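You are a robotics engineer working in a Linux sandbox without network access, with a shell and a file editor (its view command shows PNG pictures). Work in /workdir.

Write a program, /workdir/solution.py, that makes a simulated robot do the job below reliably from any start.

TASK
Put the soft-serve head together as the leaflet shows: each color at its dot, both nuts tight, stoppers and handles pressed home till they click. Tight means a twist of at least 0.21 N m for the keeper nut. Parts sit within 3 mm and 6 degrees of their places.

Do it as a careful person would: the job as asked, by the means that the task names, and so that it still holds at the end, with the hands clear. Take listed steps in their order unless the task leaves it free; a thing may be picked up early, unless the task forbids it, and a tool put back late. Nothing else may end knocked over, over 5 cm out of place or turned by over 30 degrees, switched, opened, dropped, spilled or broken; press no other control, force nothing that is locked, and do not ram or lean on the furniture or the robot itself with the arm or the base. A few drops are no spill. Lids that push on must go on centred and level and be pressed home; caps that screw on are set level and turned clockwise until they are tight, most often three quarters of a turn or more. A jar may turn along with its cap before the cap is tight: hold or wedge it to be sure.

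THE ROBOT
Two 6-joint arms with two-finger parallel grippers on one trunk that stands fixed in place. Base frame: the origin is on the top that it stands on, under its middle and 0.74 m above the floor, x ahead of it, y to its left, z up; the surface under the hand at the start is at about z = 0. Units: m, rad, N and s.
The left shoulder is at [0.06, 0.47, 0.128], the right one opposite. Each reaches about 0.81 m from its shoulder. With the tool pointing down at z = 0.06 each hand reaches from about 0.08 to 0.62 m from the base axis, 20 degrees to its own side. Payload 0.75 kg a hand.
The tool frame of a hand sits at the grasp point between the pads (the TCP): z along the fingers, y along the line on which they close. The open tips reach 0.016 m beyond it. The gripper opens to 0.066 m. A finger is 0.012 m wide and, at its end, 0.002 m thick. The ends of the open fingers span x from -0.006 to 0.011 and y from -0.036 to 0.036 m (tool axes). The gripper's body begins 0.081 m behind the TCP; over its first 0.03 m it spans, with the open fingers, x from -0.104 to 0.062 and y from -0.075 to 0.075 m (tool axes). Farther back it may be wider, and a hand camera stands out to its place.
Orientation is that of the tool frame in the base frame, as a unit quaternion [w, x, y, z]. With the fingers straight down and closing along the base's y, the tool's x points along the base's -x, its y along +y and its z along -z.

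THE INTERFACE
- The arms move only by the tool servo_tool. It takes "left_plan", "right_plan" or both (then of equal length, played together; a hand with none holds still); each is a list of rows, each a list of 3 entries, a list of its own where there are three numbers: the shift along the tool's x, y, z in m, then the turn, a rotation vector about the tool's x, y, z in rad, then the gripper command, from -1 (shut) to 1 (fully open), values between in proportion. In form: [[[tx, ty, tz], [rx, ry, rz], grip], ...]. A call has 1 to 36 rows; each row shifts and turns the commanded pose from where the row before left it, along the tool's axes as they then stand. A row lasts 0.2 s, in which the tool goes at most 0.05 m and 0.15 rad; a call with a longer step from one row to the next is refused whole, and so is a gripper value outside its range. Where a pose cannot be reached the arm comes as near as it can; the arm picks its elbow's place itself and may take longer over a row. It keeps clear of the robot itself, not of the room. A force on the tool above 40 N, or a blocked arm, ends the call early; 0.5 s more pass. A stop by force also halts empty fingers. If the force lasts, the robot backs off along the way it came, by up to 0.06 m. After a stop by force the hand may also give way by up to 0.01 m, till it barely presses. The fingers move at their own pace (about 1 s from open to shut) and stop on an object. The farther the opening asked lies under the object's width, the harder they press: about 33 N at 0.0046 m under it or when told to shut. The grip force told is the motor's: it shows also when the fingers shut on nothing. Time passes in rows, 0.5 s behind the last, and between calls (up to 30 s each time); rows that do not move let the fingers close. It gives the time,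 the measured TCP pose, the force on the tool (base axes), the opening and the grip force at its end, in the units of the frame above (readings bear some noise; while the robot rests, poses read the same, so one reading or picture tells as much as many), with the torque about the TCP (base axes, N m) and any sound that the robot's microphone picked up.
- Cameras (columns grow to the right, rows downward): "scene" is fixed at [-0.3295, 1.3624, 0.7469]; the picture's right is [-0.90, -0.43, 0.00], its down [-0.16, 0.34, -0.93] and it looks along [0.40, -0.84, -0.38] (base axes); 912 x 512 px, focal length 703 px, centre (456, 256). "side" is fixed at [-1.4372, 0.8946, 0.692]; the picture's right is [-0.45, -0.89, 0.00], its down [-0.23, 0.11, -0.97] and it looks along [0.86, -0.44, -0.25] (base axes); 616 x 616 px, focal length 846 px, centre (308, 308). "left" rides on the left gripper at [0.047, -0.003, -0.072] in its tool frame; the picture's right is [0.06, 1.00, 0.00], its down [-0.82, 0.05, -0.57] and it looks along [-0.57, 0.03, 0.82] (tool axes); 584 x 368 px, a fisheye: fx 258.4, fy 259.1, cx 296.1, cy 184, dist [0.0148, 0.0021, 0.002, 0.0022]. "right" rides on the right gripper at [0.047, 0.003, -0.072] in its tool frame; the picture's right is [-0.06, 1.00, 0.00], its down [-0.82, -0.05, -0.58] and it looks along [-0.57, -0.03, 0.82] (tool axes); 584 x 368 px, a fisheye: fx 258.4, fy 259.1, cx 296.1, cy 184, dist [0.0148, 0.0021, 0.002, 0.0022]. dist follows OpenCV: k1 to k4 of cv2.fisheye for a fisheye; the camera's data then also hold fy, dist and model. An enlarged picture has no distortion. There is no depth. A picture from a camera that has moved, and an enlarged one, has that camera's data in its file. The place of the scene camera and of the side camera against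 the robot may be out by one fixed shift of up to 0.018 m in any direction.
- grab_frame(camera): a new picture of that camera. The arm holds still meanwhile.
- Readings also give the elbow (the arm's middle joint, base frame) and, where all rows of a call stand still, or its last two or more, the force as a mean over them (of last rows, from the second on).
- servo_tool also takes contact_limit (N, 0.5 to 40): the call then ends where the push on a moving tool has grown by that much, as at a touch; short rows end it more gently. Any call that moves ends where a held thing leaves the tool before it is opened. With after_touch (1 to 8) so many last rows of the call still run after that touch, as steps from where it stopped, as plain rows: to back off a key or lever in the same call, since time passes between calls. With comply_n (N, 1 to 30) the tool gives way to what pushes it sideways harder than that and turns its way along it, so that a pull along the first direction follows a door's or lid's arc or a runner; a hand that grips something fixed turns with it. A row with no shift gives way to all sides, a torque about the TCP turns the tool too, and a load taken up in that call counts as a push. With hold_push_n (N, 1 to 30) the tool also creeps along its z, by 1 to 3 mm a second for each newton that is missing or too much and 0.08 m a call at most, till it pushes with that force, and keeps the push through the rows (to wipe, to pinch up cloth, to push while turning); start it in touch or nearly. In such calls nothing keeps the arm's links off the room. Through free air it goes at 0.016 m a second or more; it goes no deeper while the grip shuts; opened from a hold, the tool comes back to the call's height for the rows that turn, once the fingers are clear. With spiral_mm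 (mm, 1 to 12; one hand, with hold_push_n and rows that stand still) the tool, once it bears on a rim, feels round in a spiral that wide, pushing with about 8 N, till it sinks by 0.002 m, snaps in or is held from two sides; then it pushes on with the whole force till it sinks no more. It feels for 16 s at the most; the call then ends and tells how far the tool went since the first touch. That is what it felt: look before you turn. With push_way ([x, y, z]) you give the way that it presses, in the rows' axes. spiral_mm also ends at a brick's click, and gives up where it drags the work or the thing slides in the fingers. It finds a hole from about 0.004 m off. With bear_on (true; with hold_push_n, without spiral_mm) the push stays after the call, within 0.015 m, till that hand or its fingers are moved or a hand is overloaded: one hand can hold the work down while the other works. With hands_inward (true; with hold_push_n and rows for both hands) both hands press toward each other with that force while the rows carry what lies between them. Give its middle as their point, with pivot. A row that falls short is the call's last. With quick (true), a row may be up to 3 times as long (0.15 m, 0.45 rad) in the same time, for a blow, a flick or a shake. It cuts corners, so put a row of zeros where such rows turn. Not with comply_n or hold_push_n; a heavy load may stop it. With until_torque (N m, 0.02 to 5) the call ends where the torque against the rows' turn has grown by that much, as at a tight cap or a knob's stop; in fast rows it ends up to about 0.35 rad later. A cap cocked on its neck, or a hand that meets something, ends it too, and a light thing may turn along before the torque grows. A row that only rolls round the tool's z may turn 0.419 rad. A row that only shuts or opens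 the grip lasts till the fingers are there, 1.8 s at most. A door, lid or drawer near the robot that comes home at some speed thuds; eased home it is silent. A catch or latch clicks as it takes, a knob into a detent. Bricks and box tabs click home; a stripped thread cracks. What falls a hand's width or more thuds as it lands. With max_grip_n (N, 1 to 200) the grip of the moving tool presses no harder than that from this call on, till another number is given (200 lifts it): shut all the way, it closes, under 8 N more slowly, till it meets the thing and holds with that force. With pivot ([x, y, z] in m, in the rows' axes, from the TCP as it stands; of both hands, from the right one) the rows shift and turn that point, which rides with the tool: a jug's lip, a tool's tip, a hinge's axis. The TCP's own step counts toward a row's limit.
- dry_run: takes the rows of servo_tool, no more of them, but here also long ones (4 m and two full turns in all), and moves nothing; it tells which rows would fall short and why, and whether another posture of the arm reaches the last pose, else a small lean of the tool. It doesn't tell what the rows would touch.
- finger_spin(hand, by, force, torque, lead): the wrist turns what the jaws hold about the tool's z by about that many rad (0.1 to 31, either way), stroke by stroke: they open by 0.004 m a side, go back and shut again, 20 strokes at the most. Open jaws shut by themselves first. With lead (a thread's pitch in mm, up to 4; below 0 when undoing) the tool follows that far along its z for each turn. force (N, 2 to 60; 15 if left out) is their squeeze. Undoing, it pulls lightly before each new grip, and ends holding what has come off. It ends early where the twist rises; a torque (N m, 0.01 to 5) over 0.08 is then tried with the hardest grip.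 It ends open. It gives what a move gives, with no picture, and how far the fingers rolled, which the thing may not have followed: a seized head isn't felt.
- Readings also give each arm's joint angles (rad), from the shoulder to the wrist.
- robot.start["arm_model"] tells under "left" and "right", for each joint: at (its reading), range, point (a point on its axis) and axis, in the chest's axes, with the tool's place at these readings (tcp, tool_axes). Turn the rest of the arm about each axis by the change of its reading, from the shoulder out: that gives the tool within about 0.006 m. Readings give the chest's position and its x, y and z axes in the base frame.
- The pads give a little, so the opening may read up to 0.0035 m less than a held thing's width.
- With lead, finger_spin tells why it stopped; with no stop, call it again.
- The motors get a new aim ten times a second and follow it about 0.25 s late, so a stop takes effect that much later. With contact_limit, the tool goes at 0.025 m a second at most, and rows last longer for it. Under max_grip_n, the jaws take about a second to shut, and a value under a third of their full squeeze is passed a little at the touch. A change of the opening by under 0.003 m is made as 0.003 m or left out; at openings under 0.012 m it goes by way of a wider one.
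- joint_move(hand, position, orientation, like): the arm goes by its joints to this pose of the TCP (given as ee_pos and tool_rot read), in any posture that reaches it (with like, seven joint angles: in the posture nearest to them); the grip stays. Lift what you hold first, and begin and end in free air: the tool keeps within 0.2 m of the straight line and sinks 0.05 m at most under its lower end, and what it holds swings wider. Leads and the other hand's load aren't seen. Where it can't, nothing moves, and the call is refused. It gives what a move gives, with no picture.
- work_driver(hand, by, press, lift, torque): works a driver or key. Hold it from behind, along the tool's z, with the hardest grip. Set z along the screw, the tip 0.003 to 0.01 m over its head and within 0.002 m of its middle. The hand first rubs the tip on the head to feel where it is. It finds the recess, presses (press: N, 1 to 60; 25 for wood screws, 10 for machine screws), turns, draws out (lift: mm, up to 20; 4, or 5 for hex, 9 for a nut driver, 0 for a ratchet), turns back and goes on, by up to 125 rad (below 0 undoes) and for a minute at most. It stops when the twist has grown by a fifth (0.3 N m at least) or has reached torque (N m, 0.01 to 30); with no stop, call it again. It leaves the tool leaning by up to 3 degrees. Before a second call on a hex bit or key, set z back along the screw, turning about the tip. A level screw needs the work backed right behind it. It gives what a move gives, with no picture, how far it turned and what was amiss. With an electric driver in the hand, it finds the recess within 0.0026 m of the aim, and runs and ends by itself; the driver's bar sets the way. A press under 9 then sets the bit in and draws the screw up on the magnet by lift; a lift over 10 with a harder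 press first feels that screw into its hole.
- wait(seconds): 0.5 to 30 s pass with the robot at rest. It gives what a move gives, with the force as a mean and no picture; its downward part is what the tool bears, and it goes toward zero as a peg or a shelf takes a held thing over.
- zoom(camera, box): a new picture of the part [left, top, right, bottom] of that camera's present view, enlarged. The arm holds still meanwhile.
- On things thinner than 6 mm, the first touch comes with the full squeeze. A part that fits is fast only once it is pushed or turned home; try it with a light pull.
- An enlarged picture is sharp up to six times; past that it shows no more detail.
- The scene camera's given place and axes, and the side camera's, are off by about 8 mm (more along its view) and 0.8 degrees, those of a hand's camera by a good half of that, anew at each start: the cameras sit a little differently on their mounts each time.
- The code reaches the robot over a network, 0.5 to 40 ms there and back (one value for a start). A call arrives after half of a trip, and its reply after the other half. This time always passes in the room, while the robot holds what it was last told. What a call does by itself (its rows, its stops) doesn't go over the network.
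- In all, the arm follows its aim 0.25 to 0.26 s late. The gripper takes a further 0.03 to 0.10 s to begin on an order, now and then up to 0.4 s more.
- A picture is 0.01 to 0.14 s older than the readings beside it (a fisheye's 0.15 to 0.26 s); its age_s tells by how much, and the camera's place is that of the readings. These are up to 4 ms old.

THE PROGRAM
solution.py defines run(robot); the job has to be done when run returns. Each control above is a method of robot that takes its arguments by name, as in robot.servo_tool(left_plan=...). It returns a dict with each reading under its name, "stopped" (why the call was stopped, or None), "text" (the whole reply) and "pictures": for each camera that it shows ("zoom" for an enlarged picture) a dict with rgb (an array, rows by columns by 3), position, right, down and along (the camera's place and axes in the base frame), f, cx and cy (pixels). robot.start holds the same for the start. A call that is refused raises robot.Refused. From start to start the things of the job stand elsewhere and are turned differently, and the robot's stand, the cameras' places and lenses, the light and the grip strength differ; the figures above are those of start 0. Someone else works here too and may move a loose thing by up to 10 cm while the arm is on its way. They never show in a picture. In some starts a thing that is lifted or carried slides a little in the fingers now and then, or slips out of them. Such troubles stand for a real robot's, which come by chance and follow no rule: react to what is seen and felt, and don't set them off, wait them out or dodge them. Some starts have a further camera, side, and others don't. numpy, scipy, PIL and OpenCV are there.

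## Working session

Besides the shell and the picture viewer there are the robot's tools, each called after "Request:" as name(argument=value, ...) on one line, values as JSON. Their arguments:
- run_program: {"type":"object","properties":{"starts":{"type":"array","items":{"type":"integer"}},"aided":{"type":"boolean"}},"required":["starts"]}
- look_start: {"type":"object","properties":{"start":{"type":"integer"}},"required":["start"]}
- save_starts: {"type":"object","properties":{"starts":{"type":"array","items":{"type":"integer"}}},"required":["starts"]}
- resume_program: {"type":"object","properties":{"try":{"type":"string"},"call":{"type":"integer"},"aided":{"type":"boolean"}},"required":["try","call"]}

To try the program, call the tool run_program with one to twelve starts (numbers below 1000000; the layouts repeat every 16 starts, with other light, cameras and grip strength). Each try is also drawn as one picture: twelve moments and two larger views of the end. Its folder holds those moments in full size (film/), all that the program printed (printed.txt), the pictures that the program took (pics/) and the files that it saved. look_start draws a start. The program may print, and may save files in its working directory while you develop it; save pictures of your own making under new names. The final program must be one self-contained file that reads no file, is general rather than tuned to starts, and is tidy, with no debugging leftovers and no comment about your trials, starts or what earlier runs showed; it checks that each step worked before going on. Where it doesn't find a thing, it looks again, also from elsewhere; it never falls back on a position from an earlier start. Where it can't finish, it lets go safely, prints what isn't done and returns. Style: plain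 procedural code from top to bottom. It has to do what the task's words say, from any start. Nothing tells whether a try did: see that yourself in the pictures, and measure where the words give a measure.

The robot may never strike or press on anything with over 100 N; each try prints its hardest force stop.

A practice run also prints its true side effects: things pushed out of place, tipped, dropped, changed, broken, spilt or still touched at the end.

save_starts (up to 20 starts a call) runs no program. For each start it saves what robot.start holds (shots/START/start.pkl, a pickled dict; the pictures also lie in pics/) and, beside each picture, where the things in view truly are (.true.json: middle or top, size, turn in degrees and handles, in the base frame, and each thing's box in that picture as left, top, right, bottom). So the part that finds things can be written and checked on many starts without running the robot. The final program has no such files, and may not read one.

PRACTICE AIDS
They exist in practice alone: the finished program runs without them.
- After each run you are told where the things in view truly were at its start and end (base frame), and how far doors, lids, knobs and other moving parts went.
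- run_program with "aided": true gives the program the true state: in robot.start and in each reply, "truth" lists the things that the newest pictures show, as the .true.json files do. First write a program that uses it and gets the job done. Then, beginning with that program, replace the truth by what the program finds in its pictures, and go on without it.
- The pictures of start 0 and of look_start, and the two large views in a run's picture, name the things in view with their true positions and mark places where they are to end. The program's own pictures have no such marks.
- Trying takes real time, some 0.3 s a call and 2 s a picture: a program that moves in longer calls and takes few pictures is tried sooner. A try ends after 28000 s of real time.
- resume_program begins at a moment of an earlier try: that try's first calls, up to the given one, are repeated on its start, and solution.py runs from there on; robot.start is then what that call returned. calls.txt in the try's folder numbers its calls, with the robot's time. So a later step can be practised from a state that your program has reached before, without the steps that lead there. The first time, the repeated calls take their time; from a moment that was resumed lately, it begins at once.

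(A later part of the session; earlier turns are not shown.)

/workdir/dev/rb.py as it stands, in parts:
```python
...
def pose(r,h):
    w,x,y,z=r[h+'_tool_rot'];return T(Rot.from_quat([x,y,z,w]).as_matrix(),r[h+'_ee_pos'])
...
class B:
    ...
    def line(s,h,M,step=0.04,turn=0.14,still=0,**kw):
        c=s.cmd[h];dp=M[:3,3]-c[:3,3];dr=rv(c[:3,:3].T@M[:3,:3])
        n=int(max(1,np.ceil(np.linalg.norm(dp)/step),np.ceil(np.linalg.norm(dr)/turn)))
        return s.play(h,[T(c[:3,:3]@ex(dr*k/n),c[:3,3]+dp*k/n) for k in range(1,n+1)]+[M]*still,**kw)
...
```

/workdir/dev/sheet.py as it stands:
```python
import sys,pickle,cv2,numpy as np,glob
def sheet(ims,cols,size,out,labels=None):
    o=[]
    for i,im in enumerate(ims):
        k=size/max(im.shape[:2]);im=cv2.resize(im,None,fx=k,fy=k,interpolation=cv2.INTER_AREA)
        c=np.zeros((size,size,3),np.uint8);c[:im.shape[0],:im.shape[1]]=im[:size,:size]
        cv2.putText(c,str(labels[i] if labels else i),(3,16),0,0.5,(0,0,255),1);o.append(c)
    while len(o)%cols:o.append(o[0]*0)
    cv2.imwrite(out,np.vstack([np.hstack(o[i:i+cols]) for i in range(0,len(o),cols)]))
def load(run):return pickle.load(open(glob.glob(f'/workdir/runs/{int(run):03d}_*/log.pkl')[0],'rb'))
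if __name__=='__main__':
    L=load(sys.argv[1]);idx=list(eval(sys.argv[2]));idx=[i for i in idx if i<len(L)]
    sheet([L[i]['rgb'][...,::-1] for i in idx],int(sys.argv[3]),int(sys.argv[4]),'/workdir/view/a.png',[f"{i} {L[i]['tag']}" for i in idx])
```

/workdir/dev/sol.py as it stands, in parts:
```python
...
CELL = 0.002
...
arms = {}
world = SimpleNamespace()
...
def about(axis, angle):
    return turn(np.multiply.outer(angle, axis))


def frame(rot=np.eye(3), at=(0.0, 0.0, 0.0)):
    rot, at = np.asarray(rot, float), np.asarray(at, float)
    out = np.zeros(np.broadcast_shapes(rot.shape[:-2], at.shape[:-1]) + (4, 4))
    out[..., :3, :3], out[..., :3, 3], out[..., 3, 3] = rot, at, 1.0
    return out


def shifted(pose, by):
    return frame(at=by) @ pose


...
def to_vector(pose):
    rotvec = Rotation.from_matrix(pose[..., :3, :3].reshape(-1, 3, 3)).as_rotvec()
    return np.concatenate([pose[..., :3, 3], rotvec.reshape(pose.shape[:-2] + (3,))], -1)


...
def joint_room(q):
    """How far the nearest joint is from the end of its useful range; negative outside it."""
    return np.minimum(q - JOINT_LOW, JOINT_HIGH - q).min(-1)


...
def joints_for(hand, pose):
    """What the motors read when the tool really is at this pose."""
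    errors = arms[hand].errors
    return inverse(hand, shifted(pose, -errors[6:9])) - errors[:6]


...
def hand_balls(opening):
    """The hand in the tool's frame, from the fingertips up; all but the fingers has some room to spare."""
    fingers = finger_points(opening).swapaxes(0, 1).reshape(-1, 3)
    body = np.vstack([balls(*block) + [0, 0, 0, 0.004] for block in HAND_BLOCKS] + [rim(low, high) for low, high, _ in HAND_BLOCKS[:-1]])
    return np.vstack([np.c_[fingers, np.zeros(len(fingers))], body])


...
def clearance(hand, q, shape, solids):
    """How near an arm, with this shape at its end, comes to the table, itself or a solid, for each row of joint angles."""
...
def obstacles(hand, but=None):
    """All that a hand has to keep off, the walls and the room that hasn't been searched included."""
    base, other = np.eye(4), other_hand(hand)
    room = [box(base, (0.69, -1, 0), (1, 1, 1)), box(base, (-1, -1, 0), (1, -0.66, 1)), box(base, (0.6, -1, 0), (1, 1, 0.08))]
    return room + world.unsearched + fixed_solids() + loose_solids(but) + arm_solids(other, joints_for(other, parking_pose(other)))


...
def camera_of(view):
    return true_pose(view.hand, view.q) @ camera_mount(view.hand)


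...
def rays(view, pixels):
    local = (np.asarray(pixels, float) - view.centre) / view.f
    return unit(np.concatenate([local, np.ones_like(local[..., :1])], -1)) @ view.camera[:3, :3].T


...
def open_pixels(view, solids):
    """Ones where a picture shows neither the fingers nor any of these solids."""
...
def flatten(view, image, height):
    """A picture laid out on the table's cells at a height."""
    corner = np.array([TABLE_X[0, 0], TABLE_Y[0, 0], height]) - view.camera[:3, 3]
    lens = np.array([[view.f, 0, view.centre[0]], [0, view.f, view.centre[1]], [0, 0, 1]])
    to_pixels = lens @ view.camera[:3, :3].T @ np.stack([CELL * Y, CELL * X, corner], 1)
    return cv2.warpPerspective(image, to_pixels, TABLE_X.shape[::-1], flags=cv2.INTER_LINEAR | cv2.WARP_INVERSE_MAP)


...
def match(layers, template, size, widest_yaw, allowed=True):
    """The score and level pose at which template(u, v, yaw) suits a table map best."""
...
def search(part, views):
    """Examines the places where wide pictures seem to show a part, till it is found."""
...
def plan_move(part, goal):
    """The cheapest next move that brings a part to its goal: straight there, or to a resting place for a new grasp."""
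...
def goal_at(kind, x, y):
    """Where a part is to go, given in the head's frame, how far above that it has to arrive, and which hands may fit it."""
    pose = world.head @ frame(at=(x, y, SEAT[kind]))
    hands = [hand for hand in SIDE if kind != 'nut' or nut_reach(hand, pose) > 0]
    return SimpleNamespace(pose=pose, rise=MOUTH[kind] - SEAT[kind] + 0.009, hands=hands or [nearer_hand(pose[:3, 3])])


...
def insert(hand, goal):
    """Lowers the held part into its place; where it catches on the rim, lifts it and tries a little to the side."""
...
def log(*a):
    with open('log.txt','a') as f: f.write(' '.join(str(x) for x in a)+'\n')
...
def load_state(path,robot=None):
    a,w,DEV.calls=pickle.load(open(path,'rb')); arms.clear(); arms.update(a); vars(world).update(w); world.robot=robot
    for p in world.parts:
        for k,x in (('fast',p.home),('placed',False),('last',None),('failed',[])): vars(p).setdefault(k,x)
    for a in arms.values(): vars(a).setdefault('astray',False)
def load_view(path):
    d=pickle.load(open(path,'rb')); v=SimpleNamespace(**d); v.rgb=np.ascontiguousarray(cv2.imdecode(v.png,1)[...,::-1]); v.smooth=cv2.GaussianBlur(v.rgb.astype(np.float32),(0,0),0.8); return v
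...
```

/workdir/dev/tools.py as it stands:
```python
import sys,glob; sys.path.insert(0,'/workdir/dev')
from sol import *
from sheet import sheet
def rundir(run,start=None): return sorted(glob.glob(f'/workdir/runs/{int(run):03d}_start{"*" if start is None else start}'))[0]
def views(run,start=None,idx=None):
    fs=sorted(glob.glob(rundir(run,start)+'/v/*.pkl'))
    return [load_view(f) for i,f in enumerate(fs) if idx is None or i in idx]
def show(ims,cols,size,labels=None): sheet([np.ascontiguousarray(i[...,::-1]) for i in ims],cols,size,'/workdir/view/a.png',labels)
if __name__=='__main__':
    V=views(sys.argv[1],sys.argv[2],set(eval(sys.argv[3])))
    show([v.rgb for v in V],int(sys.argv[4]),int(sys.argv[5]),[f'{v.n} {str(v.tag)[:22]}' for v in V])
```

```bash
cd /workdir/dev && sed -n '165,190p' ../runs/023_start60/log.txt | cut -c1-170; cat > t3.py <<'E'
import sys,pickle,glob; sys.path.insert(0,'/workdir/dev')
import sol; from sol import *
from tools import rundir,load
d=rundir(23,60); load_state(d+'/state8.pkl')
goal=goal_at('bar',0,0); part=world.parts[0]; print(to_vector(world.head),to_vector(part.pose))
m=plan_move(part,goal); h=m.hand; print(h,m.cost,to_vector(m.grasp.pose))
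part.pose=None
def show(held,w):
    for spin in (0,np.pi):
        t=goal.pose@frame(about(Z,spin))@inv(held); q=joints_for(h,t); so=obstacles(h)
        c=[clearance(h,q[None]+arms[h].errors[:6],hand_balls(w+.003),[s])[0] for s in so]; k=np.argmin(c)
        print('  ',q.round(2),'room %.2f %.2f'%(joint_room(q),joint_room(joints_for(h,shifted(t,(goal.rise-.004)*Z)))),'clear %.4f'%min(c),so[k][0][:3,3].round(3),so[k][1])
show(inv(m.grasp.pose),m.grasp.width)
for n in (99,104,109):
    v=load_view(d+f'/v/{n+1:04d}.pkl'); print(to_vector(inv(v.held))); show(v.held,.03)
E
python3 t3.py 2>&1 | tail -22
```

```text
   grip 0.03 0.031039999999999998
   hold 109 0.77 foot [-0.5 -0.2  0.2] axis [ 0.1 -0.8  0.2] 0.03 T[-2.3  0.1 -1.1] tilt 1/0
   carry inf [ 0.99  0.16  1.65 -0.13  1.06 -0.51]
!! bar metal the part cannot be put there as it is held call 522
   carry 0.36 [ 1.26  0.41  1.74 -0.33  0.84  0.06]
   hold 110 0.78 foot [ 0.6  0.1 -0.5] axis [-0.  -0.7  0.2] 0.03 T[-2.3 -1.2 -0.6] tilt 1/2
   lower 2 [-0.4 -1.2  0.4] [-3.  2.  5.] [ 0.   0.6 -0.4]
   sink 6.4/-0.4 5.5/0.2 2.6/2.0 2.7/2.5 2.6/4.0 2.5/7.7 [0.6 0.8 2.5]
examine bar metal 0.78 [ 0.2437 -0.0369  0.0136 -0.0053 -0.0202 -0.1089] False
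===== bar metal right ang 10 lean 19 cost 2.9 pick 2.2 end 0.7 at [244. -37.  18.] rest None call 427 t=832 cpu=119 real=1004
   last look 113 0.81 [ 0.3 -0.5 -1.4  4.4 14.5 -1. ] T[-2.  -0.4 -1.4] tilt 0/0
   lower 5 [ 0.3  0.6 -0.5] [-0. -4.  5.] [-0.2 -0.1  0.9]
   grip 0.03 0.031039999999999998
   hold 114 0.71 foot [-0.1 -0.  -0.4] axis [ 1.3 -2.1  0.4] 0.03 T[-2.9 -0.5 -0.9] tilt 3/1
   carry 1.61 [0.85 0.61 0.95 0.19 1.92 2.45]
   hold 115 0.82 foot [-0.3 -0.1  0.7] axis [ 0.2  0.6 -0.2] 0.03 T[-3.1  0.6 -0.4] tilt 1/3
   lower 4 [-0.4 -0.8  0.7] [ 7. -3.  2.] [-2.6 -2.2 -3.2]
   sink 38.7/-3.2 34.6/1.0 28.8/0.5 25.9/0.6 19.3/-0.7 13.9/-0.6 10.2/-0.2 6.9/-0.5 0.8/0.0 1.4/-4.0 2.5/-3.3 2.2/0.9 1.8/1.6 -0.8/4.3 [ 0.2  0.  -0.8]
   check bar [116] 0.34 [1. 1. 1.] T[-2.1  2.   1. ] tilt 0/0
-- checkpoint 9 after robot call 574
===== nut black right ang 15 lean 12 cost 1.0 pick 0.3 end 0.6 at [ 358. -375.   18.] rest None call 457 t=877 cpu=122 real=1048
   last look 117 1.73 [-0.5 -0.3  1.5 22.1  3.6  3.5] T[ 2.4 -0.   2. ] tilt 2/0
   lower 3 [-0.2  0.7  0.6] [-5.  1.  2.] [-0.6  0.8  2.1]
   grip 0.0261 0.0272
   hold 118 1.58 foot [-0.6 -0.   1.5] axis [ 1.1 -0.4 -0.3] 0.0261 T[3.  0.9 1. ] tilt 1/1
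   carry 0.03 [1.03 0.5  1.05 0.04 1.4  0.01]
Traceback (most recent call last):
  File "/workdir/dev/t3.py", line 3, in <module>
    from tools import rundir,load
ImportError: cannot import name 'load' from 'tools' (/workdir/dev/tools.py)
```

```bash
cd /workdir/dev && sed -i 's/import rundir,load/import rundir/' t3.py && python3 t3.py 2>&1 | tail -22
```

```text
[ 0.3279 -0.099   0.      0.      0.      0.0064] [ 0.2438 -0.0385  0.014  -0.0066 -0.0108 -0.1291]
right 3.153694980021265 [-0.0029 -0.0009  0.015  -1.962   1.8736  0.0874]
   [ 0.92  0.09  1.77  0.06  0.88 -0.68] room 0.63 0.76 clear 0.0008 [ 0.326 -0.1    0.13 ] [0.011  0.011  0.0145]
   [0.91 0.74 0.73 0.04 2.12 2.47] room -0.00 -0.20 clear 0.0022 [ 0.328 -0.1    0.177] [0.006 0.006 0.001]
[-0.0029 -0.0006  0.0135 -1.9671  1.8771  0.0457]
   [ 0.93  0.09  1.77  0.01  0.89 -0.64] room 0.64 0.77 clear -0.0001 [ 0.326 -0.1    0.13 ] [0.011  0.011  0.0145]
   [0.9  0.73 0.76 0.07 2.1  2.46] room 0.02 -0.17 clear 0.0012 [ 0.328 -0.1    0.177] [0.006 0.006 0.001]
[-0.0032  0.0017  0.0124 -1.999   1.9416 -0.1779]
   [ 1.01  0.16  1.67 -0.19  1.04 -0.47] room 0.79 0.92 clear -0.0009 [ 0.326 -0.1    0.13 ] [0.011  0.011  0.0145]
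   [0.84 0.63 0.93 0.2  1.95 2.45] room 0.17 0.02 clear 0.0008 [ 0.328 -0.1    0.144] [0.006 0.006 0.032]
[-0.0033  0.0002  0.0143 -2.0164  1.9651 -0.1237]
   [ 0.99  0.16  1.65 -0.13  1.06 -0.51] room 0.81 0.93 clear 0.0003 [ 0.326 -0.1    0.13 ] [0.011  0.011  0.0145]
   [0.86 0.62 0.94 0.17 1.93 2.46] room 0.19 0.04 clear 0.0009 [ 0.328 -0.1    0.177] [0.006 0.006 0.001]
```

```bash
cd /workdir/dev && cat > t4.py <<'E'
import sys,pickle,glob; sys.path.insert(0,'/workdir/dev')
import sol; from sol import *
from tools import rundir
sol.TABLE_X,sol.TABLE_Y=np.meshgrid(np.arange(-0.1,0.8,CELL),np.arange(-0.76,0.9,CELL),indexing='ij')
ims=[]
for s in eval(sys.argv[2]):
    d=rundir(int(sys.argv[1]),s); load_state(d+'/state0.pkl'); V=[load_view(f) for f in sorted(glob.glob(d+'/v/*.pkl'))[:45]]
    V=[v for v in V if v.f<450 and v.n>8][-14:]; tot=0; W=1e-6
    for v in V:
        v.camera=camera_of(v); coarse=np.dstack(np.meshgrid(*[np.linspace(0,len(v.rgb),30)]*2))
        st=cv2.resize(np.maximum(-rays(v,coarse)[...,2],0).astype(np.float32)**12,v.rgb.shape[1::-1]); w=flatten(v,st*open_pixels(v,[]),0)[...,None]
        tot=tot+w*flatten(v,v.smooth,0); W=W+w
    im=np.ascontiguousarray((tot/W).astype(np.uint8))
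    for x in (0,.6,.69): cv2.line(im,(0,int((x+.1)/CELL)),(9999,int((x+.1)/CELL)),(255,0,0),1)
    for y in (-.66,0,.66): cv2.line(im,(int((y+.76)/CELL),0),(int((y+.76)/CELL),999),(255,0,0),1)
    ims.append(cv2.resize(im[::-1,::-1],None,fx=.75,fy=.75,interpolation=cv2.INTER_AREA)); print(s,len(V),[int(v.f) for v in V[:2]])
cv2.imwrite('/workdir/view/a.png',np.vstack([np.hstack(ims[k:k+2]) for k in range(0,len(ims),2)])[...,::-1])
E
python3 t4.py 23 "[48,49,50,56,60,63]"
```

```text
48 14 [270, 270]
49 14 [270, 270]
50 14 [270, 270]
56 14 [270, 270]
60 14 [270, 270]
63 14 [270, 270]
```

View /workdir/view/a.png

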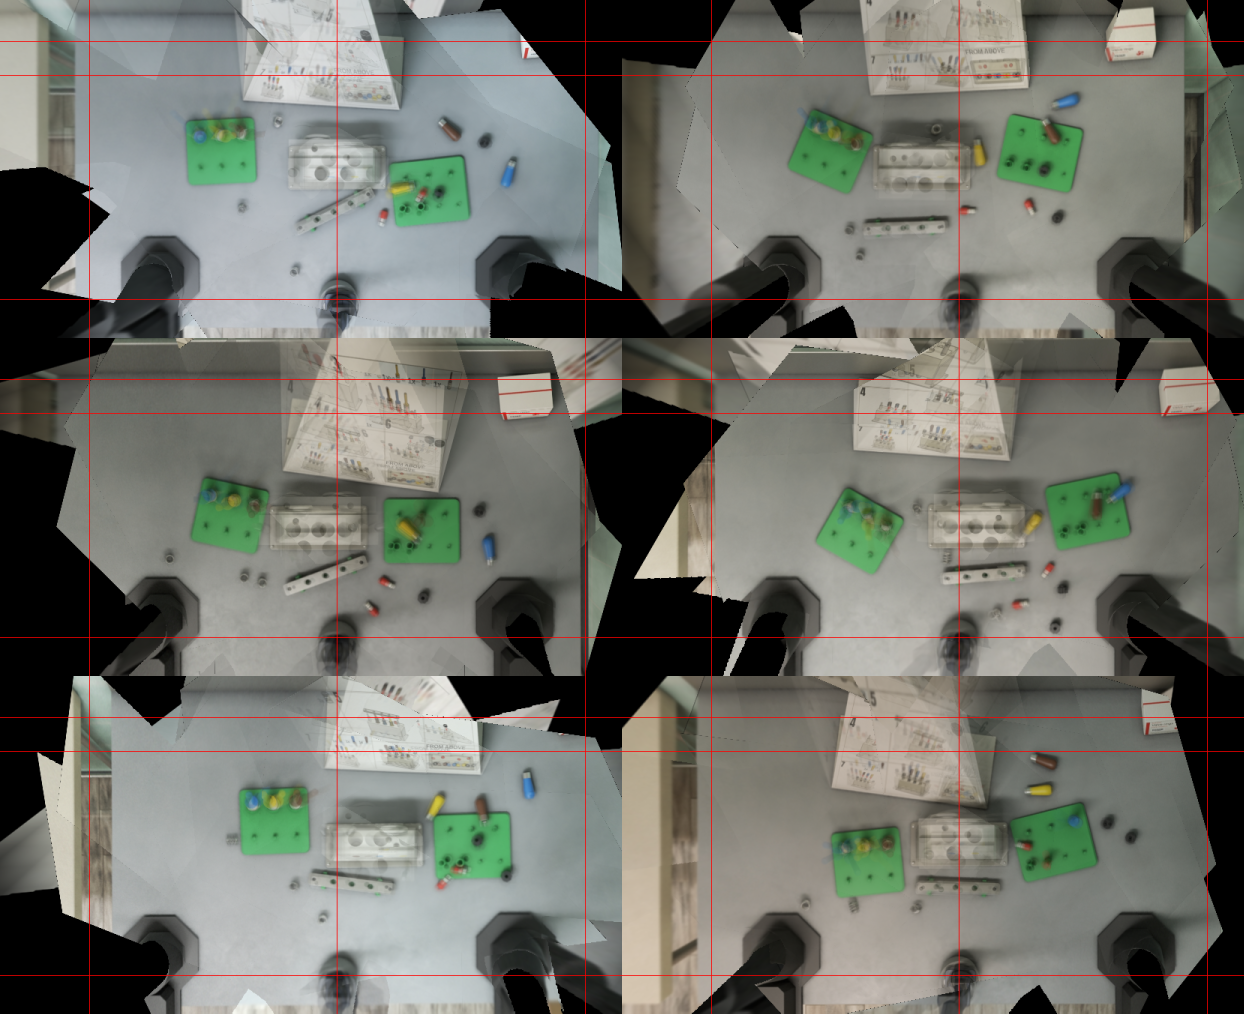

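```bash
cd /workdir && cat src/40_measuring.py
```

```text
# ---------------------------------------------------------------- measuring parts

def blur(image, sigma):
    return cv2.GaussianBlur(image, (0, 0), sigma)


def tint_map(view, tint, scale):
    """How much each pixel looks like a tint; scale is the picture's pixels per millimetre."""
    rgb = view.smooth / (255 * arms[view.hand].grey)
    hue, saturation, value = cv2.split(cv2.cvtColor(rgb, cv2.COLOR_RGB2HSV))
    plain = np.clip(2.5 - saturation / 0.12, 0, 1)
    if tint in COLOURS:
        low, high, least, most = COLOURS[tint]
        hue = (hue + 90) % 360 - 90
        return (np.clip(np.minimum(hue - low, high - hue) / 5 + 0.5, 0, 1) * (value > 0.06)
                * np.clip(np.minimum(saturation - least, most - saturation) / 0.1 + 0.5, 0, 1))
    if tint == 'white':
        return np.clip(1.5 * np.log(rgb.min(2) + 0.1), -1.3, 0) + 1
    if tint in ('black', 'hole'):
        return np.maximum(-np.log(value + 0.02) - 0.6, 0)
    disc = cv2.getStructuringElement(cv2.MORPH_ELLIPSE, (2 * int(1.3 * scale + 1) + 1,) * 2)
    wire = np.minimum(3 * cv2.morphologyEx(np.log(rgb.min(2) + 0.1), cv2.MORPH_TOPHAT, disc), 1) * plain
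    if tint == 'wire':
        return blur(wire, 0.3 * scale) - 0.6 * blur(wire, 2 * scale)
    return np.minimum(4 * blur(wire, 1.5 * scale), 1)


def round_outline(kind, eye):
    """The edges of a round part that show from an eye in its frame: points, tangents, outward normals and bands."""
    z, r = profile_of(kind)
    tints = [corner[2] for corner in PROFILES[kind]]
    along = unit(np.stack([np.diff(r), np.diff(z)], 1))
    far, bearing = np.hypot(eye[0], eye[1]), np.arctan2(eye[1], eye[0])
    pieces = []

    def add(angle, radius, height, tangent, outward, band):
        out = np.stack([np.cos(bearing + angle), np.sin(bearing + angle), 0 * angle], 1)
        radius, lobe = np.reshape(radius, (-1, 1)), 8 * (bearing + angle[:, None])
        wave = 0.037 * (kind == 'nut') * (radius > 0.013)
        tangents = np.cross(Z, out) - 8 * wave * np.sin(lobe) * out if tangent is None else tangent[0] * out + tangent[1] * Z
        pieces.append(np.hstack([radius * (1 + wave * np.cos(lobe)) * out + np.reshape(height, (-1, 1)) * Z, tangents,
                                 outward[0] * out + outward[1] * Z, np.full((len(angle), 1), band)]))

    for k in range(1, len(z) - 1):
        angle = np.linspace(0, 2 * np.pi, int(r[k] * 4000), endpoint=False)
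        below, above = (along[j, 1] * (far * np.cos(angle) - r[k]) - along[j, 0] * (eye[2] - z[k]) > 0 for j in (k - 1, k))
        marked = tints[k] != tints[k - 1] or along[k] @ along[k - 1] < 0.5
        upper = TINT_RANK.index(tints[k]) >= TINT_RANK.index(tints[k - 1])
        add(angle[below & (~above | (marked and not upper))], r[k], z[k], None, along[k - 1], k - 1)
        add(angle[above & (~below | (marked and upper))], r[k], z[k], None, -along[k], k)
        cosine = (r[k] + along[k, 0] * (eye[2] - z[k]) / max(along[k, 1], 1e-6)) / far
        if abs(cosine) < 1 and along[k, 1] > 0.3:
            count = int((z[k + 1] - z[k]) / 0.0022)
            share, side = grid((np.arange(count) + 0.5) / max(count, 1), [-1, 1])
            add(side * np.arccos(cosine), r[k] + share * (r[k + 1] - r[k]), z[k] + share * (z[k + 1] - z[k]), along[k],
                along[k, ::-1] * [1, -1], k)
    edges = np.vstack(pieces)
    path = edges[:, :3] + np.geomspace(0.001, 0.07, 14)[:, None, None] * unit(eye - edges[:, :3])
    hidden = np.hypot(path[..., 0], path[..., 1]) < np.interp(path[..., 2], z, r, 0, 0) - 0.0002
    edges = edges[~hidden.any(0)]
    return edges[:, :3], edges[:, 3:6], edges[:, 6:9], edges[:, 9].astype(int)


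def eye_in(view, pose):
    return spot(inv(pose), view.camera[:3, 3])


def helix():
    """The middle line of a spring's wire."""
    turns = np.linspace(0, 5, 120)
    height = np.interp(turns, [0, 1, 4, 5], [0.0012, 0.00345, 0.02555, 0.0278])
    return np.stack([0.0098 * np.cos(2 * np.pi * turns), 0.0098 * np.sin(2 * np.pi * turns), height], 1)


def edge_directions(image):
    """The direction of edges, doubled so that it doesn't matter which side is the brighter."""
    down, across = np.gradient(image)
    return np.dstack([down ** 2 - across ** 2, 2 * down * across]) / (down ** 2 + across ** 2 + 0.04 ** 2)[..., None]


def edge_map(view, scale, gain):
    """The directions of a picture's edges, spread over about half a millimetre."""
    return blur(edge_directions(gain * scale * blur(np.log(view.smooth.mean(2) + 20), 0.2 * scale)).astype(np.float32), 0.35 * scale)


def running_along(edges, pixels, normals):
    """How well the edges at rows of pixels run across these normals."""
    seen, (across, down) = sample(edges, pixels, 0.0), normals.T
    return (seen[..., 0] * (down ** 2 - across ** 2) + seen[..., 1] * 2 * down * across).mean(1)


def outline_likeness(views, part, near, around=()):
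    """A function that tells how well the tints on either side of a part's outline suit a pose, for many shifts of it."""
    names = [part.colour if corner[2] == 'own' else corner[2] for corner in PROFILES[part.kind]]
    scales = [pixels_per_mm(view, near) for view in views]
    tints = [{name: blur(tint_map(view, name, scale), 0.6 * scale) for name in set(names) - {'metal', ''}}
             for view, scale in zip(views, scales)]
    edges = [edge_map(view, scale, 0.5) for view, scale in zip(views, scales)]

    def likeness(pose, shifts):
        total = np.zeros(len(shifts))
        for view, scale, maps, edge in zip(views, scales, tints, edges):
            points, tangents, outward, bands = round_outline(part.kind, eye_in(view, pose))
            normals = edge_pixels(view, pose, points, tangents, outward)[1]
            pixels = project(view, place(pose, points) + shifts[:, None])
            used = np.isin(np.take(names, bands), list(maps)) & in_sight(view.camera[:3, 3], place(pose, points), around)
            for name in set(np.take(names, bands[used])):
                mine = used & (np.take(names, bands) == name)
                inside, outside = (sample(maps[name], pixels[:, mine] + way * scale * normals[mine]) for way in (-1.3, 1.3))
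                suits = np.nan_to_num(np.clip(inside - outside, -0.2, 0.6) + 0.15 * np.minimum(inside, 1))
                total += suits.sum(1) * (3 if name == 'hole' else 1) / max(used.sum(), 20)
            if part.kind == 'nut' and used.sum() > 20:
                total += running_along(edge, pixels[:, used], normals[used])
        return total / len(views)
    return likeness


def wire_likeness(views, near):
    """The same for a spring, from the bright line and the edges along its wire."""
    scales, line = [pixels_per_mm(view, near) for view in views], helix()
    wires = [tint_map(view, 'wire', scale) for view, scale in zip(views, scales)]
    edges = [edge_map(view, scale, 0.25) for view, scale in zip(views, scales)]

    def likeness(pose, shifts):
        total = 0
        for view, wire, edge in zip(views, wires, edges):
            normals = edge_pixels(view, pose, line, np.gradient(line, axis=0), line)[1]
            pixels = project(view, place(pose, line) + shifts[:, None])
            total += sample(wire, pixels, 0.0).mean(1) + running_along(edge, pixels, normals)
        return total / len(views)
    return likeness


def climb(likeness, kind, pose, reach, swing, rounds=4, tries=10):
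    """Tries random shifts and turns about the part's middle, ever smaller; gives the best likeness and its pose."""
    half = frame(at=length(kind) / 2 * Z)
    best = (-np.inf, pose)
    for size in 0.6 ** np.arange(rounds):
        for rotvec in np.vstack([np.zeros(3), size * rng.normal(size=(tries, 3)) * swing]):
            turned = best[1] @ half @ frame(turn(rotvec)) @ inv(half)
            shifts = np.vstack([np.zeros(3), size * reach * rng.normal(size=(60, 3))])
            scores = likeness(turned, shifts)
            if scores.max() > best[0]:
                best = (scores.max(), shifted(turned, shifts[scores.argmax()]))
    return best


def resting_poses(kind):
    """The ways a round part can rest on a level top, each with its middle over the origin."""
    z, r = profile_of(kind)
    half = length(kind) / 2
    poses = [frame()] + [frame(about(X, np.pi), 2 * half * Z)] * (kind in ('nut', 'stopper', 'handle'))
    tilts = {'nut': (0.5, np.pi / 2), 'handle': (1.52,), 'spring': (0.3, np.pi / 2)}.get(kind, (np.pi / 2,))
    for tilt, yaw in zip(*grid(tilts, np.arange(0, 2 * np.pi, np.pi / 10))):
        rot = about(Z, yaw) @ about(Y, tilt)
        poses.append(frame(rot, -half * rot[:, 2] * [1, 1, 0] - np.min(z * np.cos(tilt) - r * np.sin(tilt)) * Z))
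    return poses


def best_first(found):
    return sorted(found, key=lambda item: -item[0])


def rough_poses(likeness, kind, near):
    """Resting poses near a place on the table, a board or the head, each with its likeness; the first stands upright."""
    found = []
    for pose in resting_poses(kind):
        pose = shifted(pose, [near[0], near[1], 0.003 + (LEDGE_TOP + 0.001) * (near[2] > LEDGE_TOP)])
        for reach, count, heights in ((0.0175, 8 if found else 18, (-0.003, 0.005)), (0.003, 5, (-0.002, 0, 0.002))):
            shifts = np.stack(grid(*[np.linspace(-reach, reach, count)] * 2, heights), 1)
            scores = likeness(pose, shifts)
            pose = shifted(pose, shifts[scores.argmax()])
        found.append((scores.max(), pose))
    return found


def fit_round(views, kind, pose, spread, reaches, around=()):
    """Fits a round part's outline, turning it about its middle; spread is in m and rad, the reaches in mm."""
    half = length(kind) / 2 * Z

    def outline(view, centred):
        points, tangents, outward, _ = round_outline(kind, eye_in(view, centred) + half)
        seen = in_sight(view.camera[:3, 3], place(centred, points - half), around)
        return points[seen] - half, tangents[seen], outward[seen]

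    scale = np.mean([pixels_per_mm(view, spot(pose, half)) for view in views])
    reaches = [max(1.5, round(2 * reach * scale) / 2) for reach in reaches]
    spins, free = ((0, 0.26, 0.52), 0.3) if kind == 'nut' else ((0,), 1e-4)
    centred, share = max((fit_outline(views, outline, pose @ upright(*half, spin), [spread[0]] * 3 + [spread[1]] * 2 + [free], reaches)
                          for spin in spins), key=lambda fit: fit[1])
    return centred @ frame(at=-half), share


def fit_spring(likeness, poses):
    """Fits the wire to rough poses of a spring, in which its turn about its own axis is unknown."""
    shifts = np.stack(grid(*[np.linspace(-0.0036, 0.0036, 7)] * 2, (-0.0015, 0, 0.0015)), 1)
    found = []
    for pose in poses:
        for spin in np.arange(0, 2 * np.pi, np.pi / 4):
            scores = likeness(pose @ frame(about(Z, spin)), shifts)
            found.append((scores.max(), shifted(pose @ frame(about(Z, spin)), shifts[scores.argmax()])))
    found = [climb(likeness, 'spring', pose, 0.001, [0.07, 0.07, 0.3]) for _, pose in best_first(found)[:8]]
    found += [climb(likeness, 'spring', best_first(found)[0][1] @ frame(about(Z, 2 * np.pi * part), 0.0074 * part * Z), 0.001, [0.07, 0.07, 0.3])
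              for part in (-1, -0.5, -0.25, 0.25, 0.5, 1)]
    return climb(likeness, 'spring', best_first(found)[0][1], 0.0005, [0.03, 0.03, 0.2])


def hub_checked(views, pose):
    """A standing nut's pose, the way up that the pictures show: its hub is a ring on its top only when it is upside down."""
    hub_up, hub_down = sorted([pose, pose @ frame(about(X, np.pi), 0.024 * Z)], key=lambda pose: pose[2, 2])
    ring, heights, shows = circle_outline(0 * Z, 0.0093, 40), np.linspace(-0.001, 0.001, 5)[:, None, None] * Z, 0
    for view in views:
        edges = edge_map(view, pixels_per_mm(view, pose[:3, 3]), 0.5)
        shows += running_along(edges, project(view, place(hub_up, ring[0]) + heights), edge_pixels(view, hub_up, *ring)[1]) / len(views)
    return hub_up if shows.max() > 0.37 else hub_down


def measure_round(views, part, near):
    """The likeness and pose of a round part that rests near a place."""
    likeness = outline_likeness(views, part, near)
    standing, *others = rough_poses(likeness, part.kind, near)
    poses = [pose for _, pose in [standing] + best_first(others)]
    if part.kind == 'spring':
        return fit_spring(wire_likeness(views, near), poses[:24])
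    around = [solid for solid in fixed_solids() if gap(solid, near) < 0.08]
    found = []
    for pose, swing in zip(poses, [0] + [0.15] * (8 if part.kind == 'nut' else 3)):
        pose = climb(likeness, part.kind, pose, 0.002, [swing, swing, 0], rounds=5)[1]
        pose, share = fit_round(views, part.kind, pose, (0.004, 0.15), (2, 1.5, 1, 0.6, 0.5), around)
        found.append((likeness(pose, np.zeros((1, 3)))[0] + 0.4 * share + 0.03 * (pose[2, 2] > 0.997), pose))
    score, pose = best_first(found)[0]
    return score, hub_checked(views, pose) if part.kind == 'nut' and abs(pose[2, 2]) > 0.7 else pose


def bar_outline(view, pose):
    """The top face of the bar, with its five holes."""
    pieces = [circle_outline([0, y, 0.008], 0.0072, 20) for y in BORES] + [circle_outline([0, y, 0.008], 0.0049, 14) for y in STUDS]
    for side in (1, -1):
        pieces += [line_outline([0.015 * side, -0.112, 0.008], [0.015 * side, 0.112, 0.008], side * X, 36),
                   line_outline([-0.011, 0.112 * side, 0.008], [0.011, 0.112 * side, 0.008], side * Y, 6)]
    return np.concatenate(pieces, 1)


def fit_bar(views, pose, spread, reaches):
    scale = np.mean([pixels_per_mm(view, pose[:3, 3]) for view in views])
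    return fit_outline(views, bar_outline, pose, spread, [max(1.5, round(2 * reach * scale) / 2) for reach in reaches])


def bar_likeness(view, near):
    """How well the edges in a picture run along the bar's outline, for many shifts of a pose."""
    scale = pixels_per_mm(view, near)
    edges = edge_directions(scale * blur(np.log(view.smooth.mean(2) + 20), 0.5 * scale)).astype(np.float32)

    def likeness(pose, shifts):
        points, tangents, outward = bar_outline(view, pose)
        return running_along(edges, project(view, place(pose, points) + shifts[:, None]), edge_pixels(view, pose, points, tangents, outward)[1])
    return likeness


def valve_likeness(view, part, near):
    """The likeness of a valve's outline and of the two red rings, which show even in front of the white head."""
    outline, scale = outline_likeness([view], part, near), pixels_per_mm(view, near)
    redness = (view.smooth[..., 0] - view.smooth[..., 1]) / (view.smooth.sum(2) + 30)
    lines = blur(np.clip(40 * (redness - blur(redness, scale)), 0, 1) * (view.smooth[..., 2] > 60), 0.3 * scale)

    def likeness(pose, shifts):
        eye = eye_in(view, pose)
        angle, height = grid(np.arctan2(eye[1], eye[0]) + np.linspace(-1, 1, 11), VALVE_RINGS)
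        rings = place(pose, np.stack([0.014 * np.cos(angle), 0.014 * np.sin(angle), height], 1))
        return outline(pose, shifts) + 0.3 * sample(lines, project(view, rings + shifts[:, None]), 0.0).mean(1)
    return likeness


def likeness_for(views, part, near, around=()):
    if part.kind == 'bar':
        return bar_likeness(views[-1], near)
    return wire_likeness(views, near) if part.kind == 'spring' else outline_likeness(views, part, near, around)


def screens(part, near):
    """What may hide a part that is near a place."""
    return [solid for solid in fixed_solids() + loose_solids(part) if gap(solid, near) < 0.08]


def measure_seated(views, part, seat):
    """The likeness and pose of a part that sits on its seat, or is stuck on its way there."""
    near = spot(seat, length(part.kind) / 2 * Z)
    likeness = likeness_for(views, part, near, screens(part, near))
    shifts = np.stack(grid(*[np.linspace(-0.002, 0.002, 5)] * 2, np.linspace(-0.003, 0.003, 7)), 1)
    spins = {'spring': np.arange(8) * np.pi / 4, 'nut': (0, 0.26, 0.52)}.get(part.kind, (0,))
    found = []
    for height, spin in product(np.arange(0, MOUTH[part.kind] - SEAT[part.kind] + 0.003, 0.006), spins):
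        pose = seat @ upright(0, 0, height, spin)
        scores = likeness(pose, shifts)
        found.append((scores.max() - 2 * height, shifted(pose, shifts[scores.argmax()])))
    return best_first(found)[0]


def slipped_poses(likeness, kind, pose, hand_axes):
    """Poses to which a part may have slid and swung between the pads, the likeliest first."""
    shifts = 0.0015 * np.stack(grid(np.arange(-9, 10), [0], np.arange(-6, 17)), 1) @ hand_axes.T
    found, hold = [], GRASP_HEIGHT[kind] * Z
    for angle in np.arange(-4, 5) * (0.035 if kind in ('valve', 'bar') else 0.06):
        rot = about(hand_axes[:, 1], angle) @ pose[:3, :3]
        swung = frame(rot, spot(pose, hold) - rot @ hold)
        scores = likeness(swung, shifts) - 5 * norm(shifts, axis=1) - 0.3 * abs(angle)
        found.append((scores.max(), shifted(swung, shifts[scores.argmax()])))
    return [pose for _, pose in best_first(found)]


def measure_held(view, part, pose):
    """The likeness and pose of a part in the fingers, which keeps its last known pose unless another suits much better."""
    near, hold = spot(pose, length(part.kind) / 2 * Z), GRASP_HEIGHT[part.kind] * Z
    likeness = valve_likeness(view, part, near) if part.kind == 'valve' else likeness_for([view], part, near)

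    def fit_from(start, spread, reaches):
        if part.kind == 'spring':
            fitted, share = climb(likeness, 'spring', start, 0.0005, [0.02, 0.02, 0.15], rounds=3)[1], 0
        elif part.kind == 'bar':
            fitted, share = fit_bar([view], start, [0.001, 0.002, 0.002, 0.04, 0.03, 0.02], (2, 1.2, 0.8, 0.5, 0.4))
        else:
            fitted, share = fit_round([view], part.kind, start, spread, reaches + (0.8, 0.5, 0.3, 0.2, 0.2))
        moved = 7 * norm(spot(fitted, hold) - spot(pose, hold)) + 0.4 * norm(fitted[:3, 2] - pose[:3, 2])
        return likeness(fitted, np.zeros((1, 3)))[0] + 0.4 * share - moved, fitted

    score, fitted = fit_from(pose, (0.001, 0.03), ())
    starts = slipped_poses(likeness, part.kind, pose, true_pose(view.hand, view.q)[:3, :3])[:3]
    unmoved = (score + 0.08, pose if part.kind == 'spring' else fitted)
    return best_first([unmoved] + [fit_from(start, (0.002, 0.06), (1.2, 1)) for start in starts])[0]
```

```bash
cd /workdir && python3 - <<'E'
import glob,re,collections
S=collections.defaultdict(list)
for f in glob.glob('runs/02[0-3]_*/log.txt'):
    for l in open(f):
        m=re.match(r'examine (\w+) (\w+) ([\d.]+) \[(.*)\] (\w+)',l)
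        if m: S[m[1]].append((float(m[3]),f[5:16],[round(float(x),2) for x in m[4].split()],m[5]))
import numpy as np
for k,v in S.items():
    s=np.array(sorted(x[0] for x in v)); print(k,len(s),s[:22].round(2).tolist(),'median',np.median(s))
for x in sorted(S['nut'])[:16]: print(x)
E
```

```text
bar 38 [0.76, 0.76, 0.78, 0.78, 0.79, 0.79, 0.8, 0.81, 0.81, 0.81, 0.81, 0.82, 0.84, 0.84, 0.85, 0.86, 0.86, 0.86, 0.87, 0.87, 0.87, 0.87] median 0.87
valve 111 [0.18, 0.21, 0.21, 0.22, 0.68, 0.76, 0.77, 0.77, 0.77, 0.78, 0.78, 0.78, 0.78, 0.79, 0.79, 0.79, 0.79, 0.79, 0.79, 0.79, 0.8, 0.8] median 0.82
handle 138 [0.05, 0.63, 0.75, 0.77, 0.78, 0.81, 0.83, 0.84, 0.84, 0.84, 0.84, 0.85, 0.86, 0.86, 0.87, 0.87, 0.87, 0.88, 0.88, 0.88, 0.88, 0.88] median 0.93
stopper 112 [0.21, 0.28, 0.61, 0.65, 0.67, 0.68, 0.71, 0.72, 0.73, 0.75, 0.76, 0.76, 0.76, 0.77, 0.79, 0.79, 0.8, 0.8, 0.8, 0.8, 0.8, 0.81] median 0.885
nut 148 [0.03, 0.13, 0.14, 0.21, 0.25, 0.25, 0.27, 0.28, 0.36, 0.38, 0.38, 0.39, 0.42, 0.43, 0.43, 0.43, 0.45, 0.49, 0.53, 0.53, 0.54, 0.55] median 1.1400000000000001
spring 110 [0.18, 0.27, 0.3, 0.3, 0.31, 0.31, 0.31, 0.32, 0.32, 0.32, 0.34, 0.34, 0.35, 0.35, 0.36, 0.36, 0.37, 0.37, 0.37, 0.38, 0.39, 0.39] median 0.7
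(0.03, '021_start3/', [0.32, -0.48, 0.0, 0.0, 0.0, 0.0], 'False')
(0.13, '021_start3/', [0.46, -0.09, 0.01, 0.0, 0.0, 0.0], 'False')
(0.14, '021_start3/', [0.45, -0.1, 0.01, 0.0, 0.0, 0.0], 'False')
(0.21, '021_start3/', [0.44, -0.12, 0.02, 0.99, -0.34, -2.19], 'False')
(0.25, '021_start3/', [0.05, -0.04, 0.01, -0.02, -0.03, 0.2], 'False')
(0.25, '021_start3/', [0.14, -0.02, 0.02, -0.2, 0.74, -0.06], 'False')
(0.27, '021_start3/', [0.04, -0.03, 0.01, 0.49, 0.64, -1.5], 'False')
(0.28, '021_start3/', [0.13, -0.55, 0.01, -0.52, 0.26, 2.04], 'False')
(0.36, '021_start8/', [0.28, -0.28, 0.01, -0.42, 0.24, 2.42], 'False')
(0.38, '021_start3/', [0.13, -0.56, 0.02, -1.13, 0.3, 1.89], 'False')
(0.38, '021_start3/', [0.41, -0.43, 0.01, -0.23, 0.93, 1.58], 'False')
(0.39, '021_start3/', [0.35, -0.27, 0.01, -0.25, 0.41, 2.2], 'False')
(0.42, '021_start3/', [0.4, 0.23, 0.01, 0.49, -0.12, -2.75], 'False')
(0.43, '021_start3/', [0.11, -0.02, -0.0, -0.03, -0.03, 0.04], 'False')
(0.43, '021_start3/', [0.35, -0.27, 0.01, -0.14, 0.44, 2.09], 'False')
(0.43, '021_start3/', [0.39, 0.3, 0.01, 0.46, 0.44, -0.95], 'False')
```

```bash
cd /workdir && python3 - <<'E'
import glob,re,collections
import numpy as np
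S=collections.defaultdict(list)
for f in glob.glob('runs/02[0-3]_*/log.txt'):
    for l in open(f):
        m=re.match(r'examine (\w+) (\w+) ([\d.]+) \[(.*)\] (\w+)',l)
        if m: S[m[1]].append((float(m[3]),f[5:16],[round(float(x),2) for x in m[4].split()],m[5]))
for x in sorted(S['nut']):
    if .66<x[0]<1.35: print(x[0],x[1],x[2],x[3][0])
print(np.array(sorted(x[0] for x in S['spring'] if .36<x[0]<.66)).round(2).tolist())
for x in sorted(S['spring']):
    if .42<x[0]<.56: print(x[0],x[1],x[2],x[3][0])
E
grep -h "last look" runs/02[23]_*/log.txt | awk '{print $4}' | sort -n | head -20 | tr '\n' ' '
```

```text
0.7 021_start3/ [0.11, -0.02, 0.01, 0.73, 1.13, -1.1] F
0.72 023_start50 [0.24, -0.2, 0.01, 0.5, 0.07, -2.32] F
0.73 021_start5/ [0.1, -0.26, 0.01, 0.15, 1.56, 0.0] F
0.73 021_start5/ [0.11, -0.21, 0.01, 0.2, 1.56, 0.2] F
0.73 023_start56 [0.29, -0.28, 0.01, -0.5, 0.2, 1.81] T
0.74 021_start3/ [0.16, 0.07, 0.01, -1.39, 1.16, 1.54] F
0.76 021_start5/ [0.11, -0.2, 0.01, 0.18, 1.57, 0.2] F
0.79 021_start5/ [0.11, -0.2, 0.01, 0.54, 1.51, 0.54] F
0.8 021_start5/ [0.11, -0.2, 0.01, 0.03, 1.58, 0.02] F
0.88 021_start8/ [0.03, -0.26, -0.0, -0.06, 0.01, 2.84] F
0.89 021_start10 [0.26, -0.37, 0.01, -0.04, -0.01, 0.86] F
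0.89 021_start5/ [0.12, -0.2, -0.0, -0.03, 0.01, 2.62] F
0.9 021_start5/ [0.12, -0.2, -0.0, -0.04, -0.0, 2.09] F
0.9 021_start9/ [0.13, -0.31, -0.0, -0.03, 0.05, 2.41] F
0.9 023_start51 [0.39, 0.28, 0.02, -0.02, 0.74, 1.12] F
0.91 021_start10 [0.24, -0.39, 0.01, -0.0, -0.05, -1.47] F
0.91 021_start4/ [0.23, -0.33, 0.01, 0.03, -0.05, -2.77] F
0.91 021_start5/ [0.09, -0.26, -0.0, -0.01, -0.04, -0.73] F
0.92 021_start12 [0.27, -0.45, 0.01, -0.02, -0.03, 0.1] F
0.92 021_start5/ [0.12, -0.2, -0.0, -0.01, -0.03, -0.01] F
0.93 021_start10 [0.27, -0.49, 0.01, 0.1, 0.57, -1.45] F
0.93 021_start4/ [0.23, -0.38, 0.01, 0.01, -0.05, -2.76] F
0.93 021_start5/ [0.12, -0.2, -0.0, -0.03, 0.0, 2.11] F
0.94 021_start12 [0.36, -0.37, 0.01, -0.05, -0.0, 1.69] F
0.94 021_start9/ [0.28, -0.32, 0.01, 0.03, -0.04, -2.54] F
0.95 021_start3/ [0.45, 0.49, 0.01, -0.39, 1.55, 0.6] F
0.95 021_start3/ [0.45, 0.5, 0.02, -0.47, 1.56, 0.76] F
0.95 021_start5/ [0.12, -0.2, 0.0, -0.03, -0.01, 2.96] F
0.95 021_start7/ [0.16, 0.06, 0.01, -1.24, 0.25, 2.59] F
0.96 021_start3/ [0.12, -0.21, -0.0, -0.0, 0.01, -0.17] F
0.96 021_start5/ [0.14, -0.21, 0.01, 0.26, 1.55, -0.01] F
0.97 021_start3/ [0.45, 0.49, 0.01, -0.39, 1.54, 0.6] F
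0.98 023_start61 [0.39, 0.29, 0.01, -0.34, 0.29, 0.53] T
1.01 021_start5/ [0.18, -0.02, 0.0, 0.01, 0.01, 1.41] F
1.02 021_start10 [0.14, 0.06, -0.0, 0.02, 0.0, 2.26] F
1.06 022_start43 [0.11, -0.15, 0.01, 1.67, -0.18, -1.24] F
1.07 021_start4/ [0.16, -0.08, 0.0, 0.01, 0.01, -0.19] F
1.08 021_start5/ [0.35, -0.27, 0.01, 0.01, 0.0, 2.09] F
1.1 021_start0/ [0.42, -0.39, 0.0, -0.0, 0.0, -3.11] F
1.1 021_start1/ [0.22, -0.26, 0.0, 0.01, 0.01, -0.23] F
1.11 021_start0/ [0.28, -0.27, 0.01, -0.0, 0.01, -1.69] F
1.11 021_start1/ [0.34, -0.23, 0.01, 0.01, 0.01, 0.19] F
1.11 021_start5/ [0.12, -0.2, -0.0, 0.01, -0.0, 1.58] F
1.11 021_start7/ [0.24, -0.39, 0.01, -0.0, 0.01, 0.08] F
1.12 021_start3/ [0.25, -0.3, -0.0, 0.01, 0.0, 1.92] F
1.16 021_start7/ [0.29, -0.36, 0.01, 0.01, 0.0, 0.58] F
1.3 022_start40 [0.14, -0.28, 0.01, -2.14, -0.13, 2.18] F
1.3 022_start44 [0.27, -0.45, 0.01, -0.04, -0.03, 0.12] F
1.34 022_start43 [0.23, -0.32, 0.02, 1.88, 0.16, -1.76] F
[0.37, 0.37, 0.37, 0.38, 0.39, 0.39, 0.41, 0.42, 0.42, 0.43, 0.43, 0.43, 0.44, 0.47, 0.47, 0.49, 0.57, 0.57, 0.59, 0.59, 0.6, 0.61, 0.61, 0.62, 0.63, 0.63, 0.63, 0.64, 0.64, 0.64, 0.65, 0.65]
0.43 021_start3/ [0.28, -0.07, 0.0, -0.22, -0.18, 1.64] F
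0.43 021_start7/ [0.18, 0.26, 0.01, 0.0, -0.01, 0.24] F
0.43 021_start7/ [0.39, 0.19, 0.0, 0.0, -0.01, 0.5] F
0.44 021_start4/ [0.46, -0.04, -0.0, -0.0, -0.0, 0.03] F
0.47 021_start1/ [0.45, 0.06, 0.0, -0.02, 0.0, 2.68] F
0.47 021_start9/ [0.28, 0.14, 0.01, -0.01, 0.02, 2.75] F
0.49 021_start10 [0.23, 0.22, 0.01, -0.0, -0.01, -0.46] F
0.00 0.00 0.02 0.02 0.02 0.03 0.06 0.45 0.52 0.58 0.59 0.60 0.61 0.66 0.67 0.68 0.68 0.70 0.70 0.70 
```

```bash
cd /workdir/dev && cat trand.py; python3 - <<'E'
import glob,re
import numpy as np
# where dropped parts were found again
for f in sorted(glob.glob('/workdir/runs/02[1-3]_*/log.txt')):
    L=open(f).read().split('\n')
    for i,l in enumerate(L):
        if l.startswith('!!') and ('left the tool' in l or 'slipped' in l or 'no longer' in l):
            prev=[x for x in L[:i] if x.startswith('=====')][-1]; nxt=[x for x in L[i:] if x.startswith('=====')]
            g=lambda x: re.search(r'at \[(.*?)\]',x)[1].split()
            print(f[14:25],l.split()[1][:5],'move' if 'no longer' in l else 'drop',*g(prev),'->',*(g(nxt[0]) if nxt else ['?']),nxt[0].split()[1][:3] if nxt else '', re.search(r'cost (\S+)',nxt[0])[1] if nxt else '')
E
```

```text
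from tfit import *
R=np.random.default_rng(int(sys.argv[1])); n=0; bad=0; t0=time.time()
for s in eval(sys.argv[2]):
  for k in range(int(sys.argv[3])):
    load_state(rundir(21,s)+'/state0.pkl'); world.unsearched=[]
    kind=['handle','stopper','spring','nut','handle'][k%5]
    part=[p for p in world.parts if p.kind==kind][0]
    order=['stopper','valve','spring','bar','nut','handle']
    for kd,c,(x,y) in list_steps(FLAVOURS):
        if order.index(kd)<order.index(kind):
            p=[p for p in world.parts if p.kind==kd and p.colour==c and not p.home][0]; p.pose=goal_at(kd,x,y).pose; p.home=True
    others=fixed_solids()+loose_solids(part)
    while True:
        P=[p for p in resting_poses(kind) if abs(p[2,2])<.1]
        pose=frame() if kind=='nut' or (kind=='spring' and R.random()<.5) else P[R.integers(len(P))]
        pose=shifted(pose,[R.uniform(.05,.55),R.uniform(-.5,.3),0])
        B=part_balls(kind,pose); low=B[:,:3]*[1,1,0]+[0,0,.003]
        d=min((np.minimum(gap(x,B[:,:3]),gap(x,low))-B[:,3]).min() for x in others)
        if float(sys.argv[4])<d<float(sys.argv[5]): break
    part.pose=pose; x,y=PORTS[0] if kind=='stopper' else (0,STUDS[1]) if kind=='nut' else (0,0)
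    near=min(others,key=lambda x:(gap(x,B[:,:3])-B[:,3]).min())
    try: m=plan_move(part,goal_at(kind,x,y)); c=m.cost
    except Setback: c=np.inf
    n+=1
    if c>8: bad+=1; print(s,kind,f'{c:.1f} d={d*1000:.0f}',(middle(part)*1000).round(),'in head',(spot(inv(world.head),middle(part))*1000).round(),pose[:2,2].round(1),near[0][:3,3].round(2),near[1],flush=True)
print(n,bad,time.time()-t0)
021_start10 nut move 262. -372. 18. -> 239. -392. 18. nut 0.8
021_start12 sprin move 239. 113. 15. -> 174. 87. 15. spr 0.2
021_start3/ nut move 110. -25. 11. -> 111. -24. 8. nut 1.1
021_start3/ nut move 111. -24. 8. -> 111. -23. 11. nut 9.6
021_start5/ nut drop 120. -198. 10. -> 148. -208. 14. nut 9.4
021_start5/ nut move 148. -208. 14. -> 109. -258. 14. nut 9.4
021_start7/ handl drop 466. -215. 12. -> 513. -286. 12. han 1.7
022_start32 stopp move 217. -122. 9. -> 199. -33. 9. sto 2.4
022_start32 bar drop 234. 7. 18. -> 233. 9. 18. bar 0.4
022_start32 nut move 283. -271. 18. -> 280. -277. 18. nut 0.8
022_start33 nut move 216. -261. 10. -> 176. -297. 10. nut 0.9
022_start33 nut drop 176. -297. 10. -> 108. -239. 13. nut 2.6
022_start37 nut drop 89. -263. 10. -> 34. -263. 5. nut 1.6
022_start38 stopp drop 185. -218. 9. -> 213. -223. 9. sto 2.2
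022_start41 sprin drop 417. 349. 15. -> 426. 357. 11. spr 1.6
022_start43 nut drop 269. -336. 18. -> 221. -323. 21. nut 10.9
022_start46 stopp move 199. -168. 9. -> 143. -91. 9. sto 2.6
023_start48 stopp move 216. -121. 9. -> 178. -62. 9. sto 2.9
023_start48 valve drop 438. 253. 72. -> 358. 306. 26. val 1.8
023_start48 valve drop 358. 306. 26. -> 282. 417. 14. val 2.1
023_start50 stopp drop 341. -502. 9. -> ?  
023_start51 nut move 101. 164. 10. -> ?  
023_start53 handl drop 400. -231. 20. -> 282. -307. 17. han 1.6
023_start57 stopp drop 105. -107. 9. -> 132. -64. 9. sto 2.5
023_start57 handl drop 431. -392. 20. -> 324. -440. 16. han 1.3
023_start61 nut move 379. -262. 18. -> 334. -210. 18. nut 0.3
023_start63 valve drop 349. 192. 72. -> 260. 278. 22. val 2.3
023_start63 sprin move 185. 281. 12. -> 154. 230. 11. spr 1.4
```

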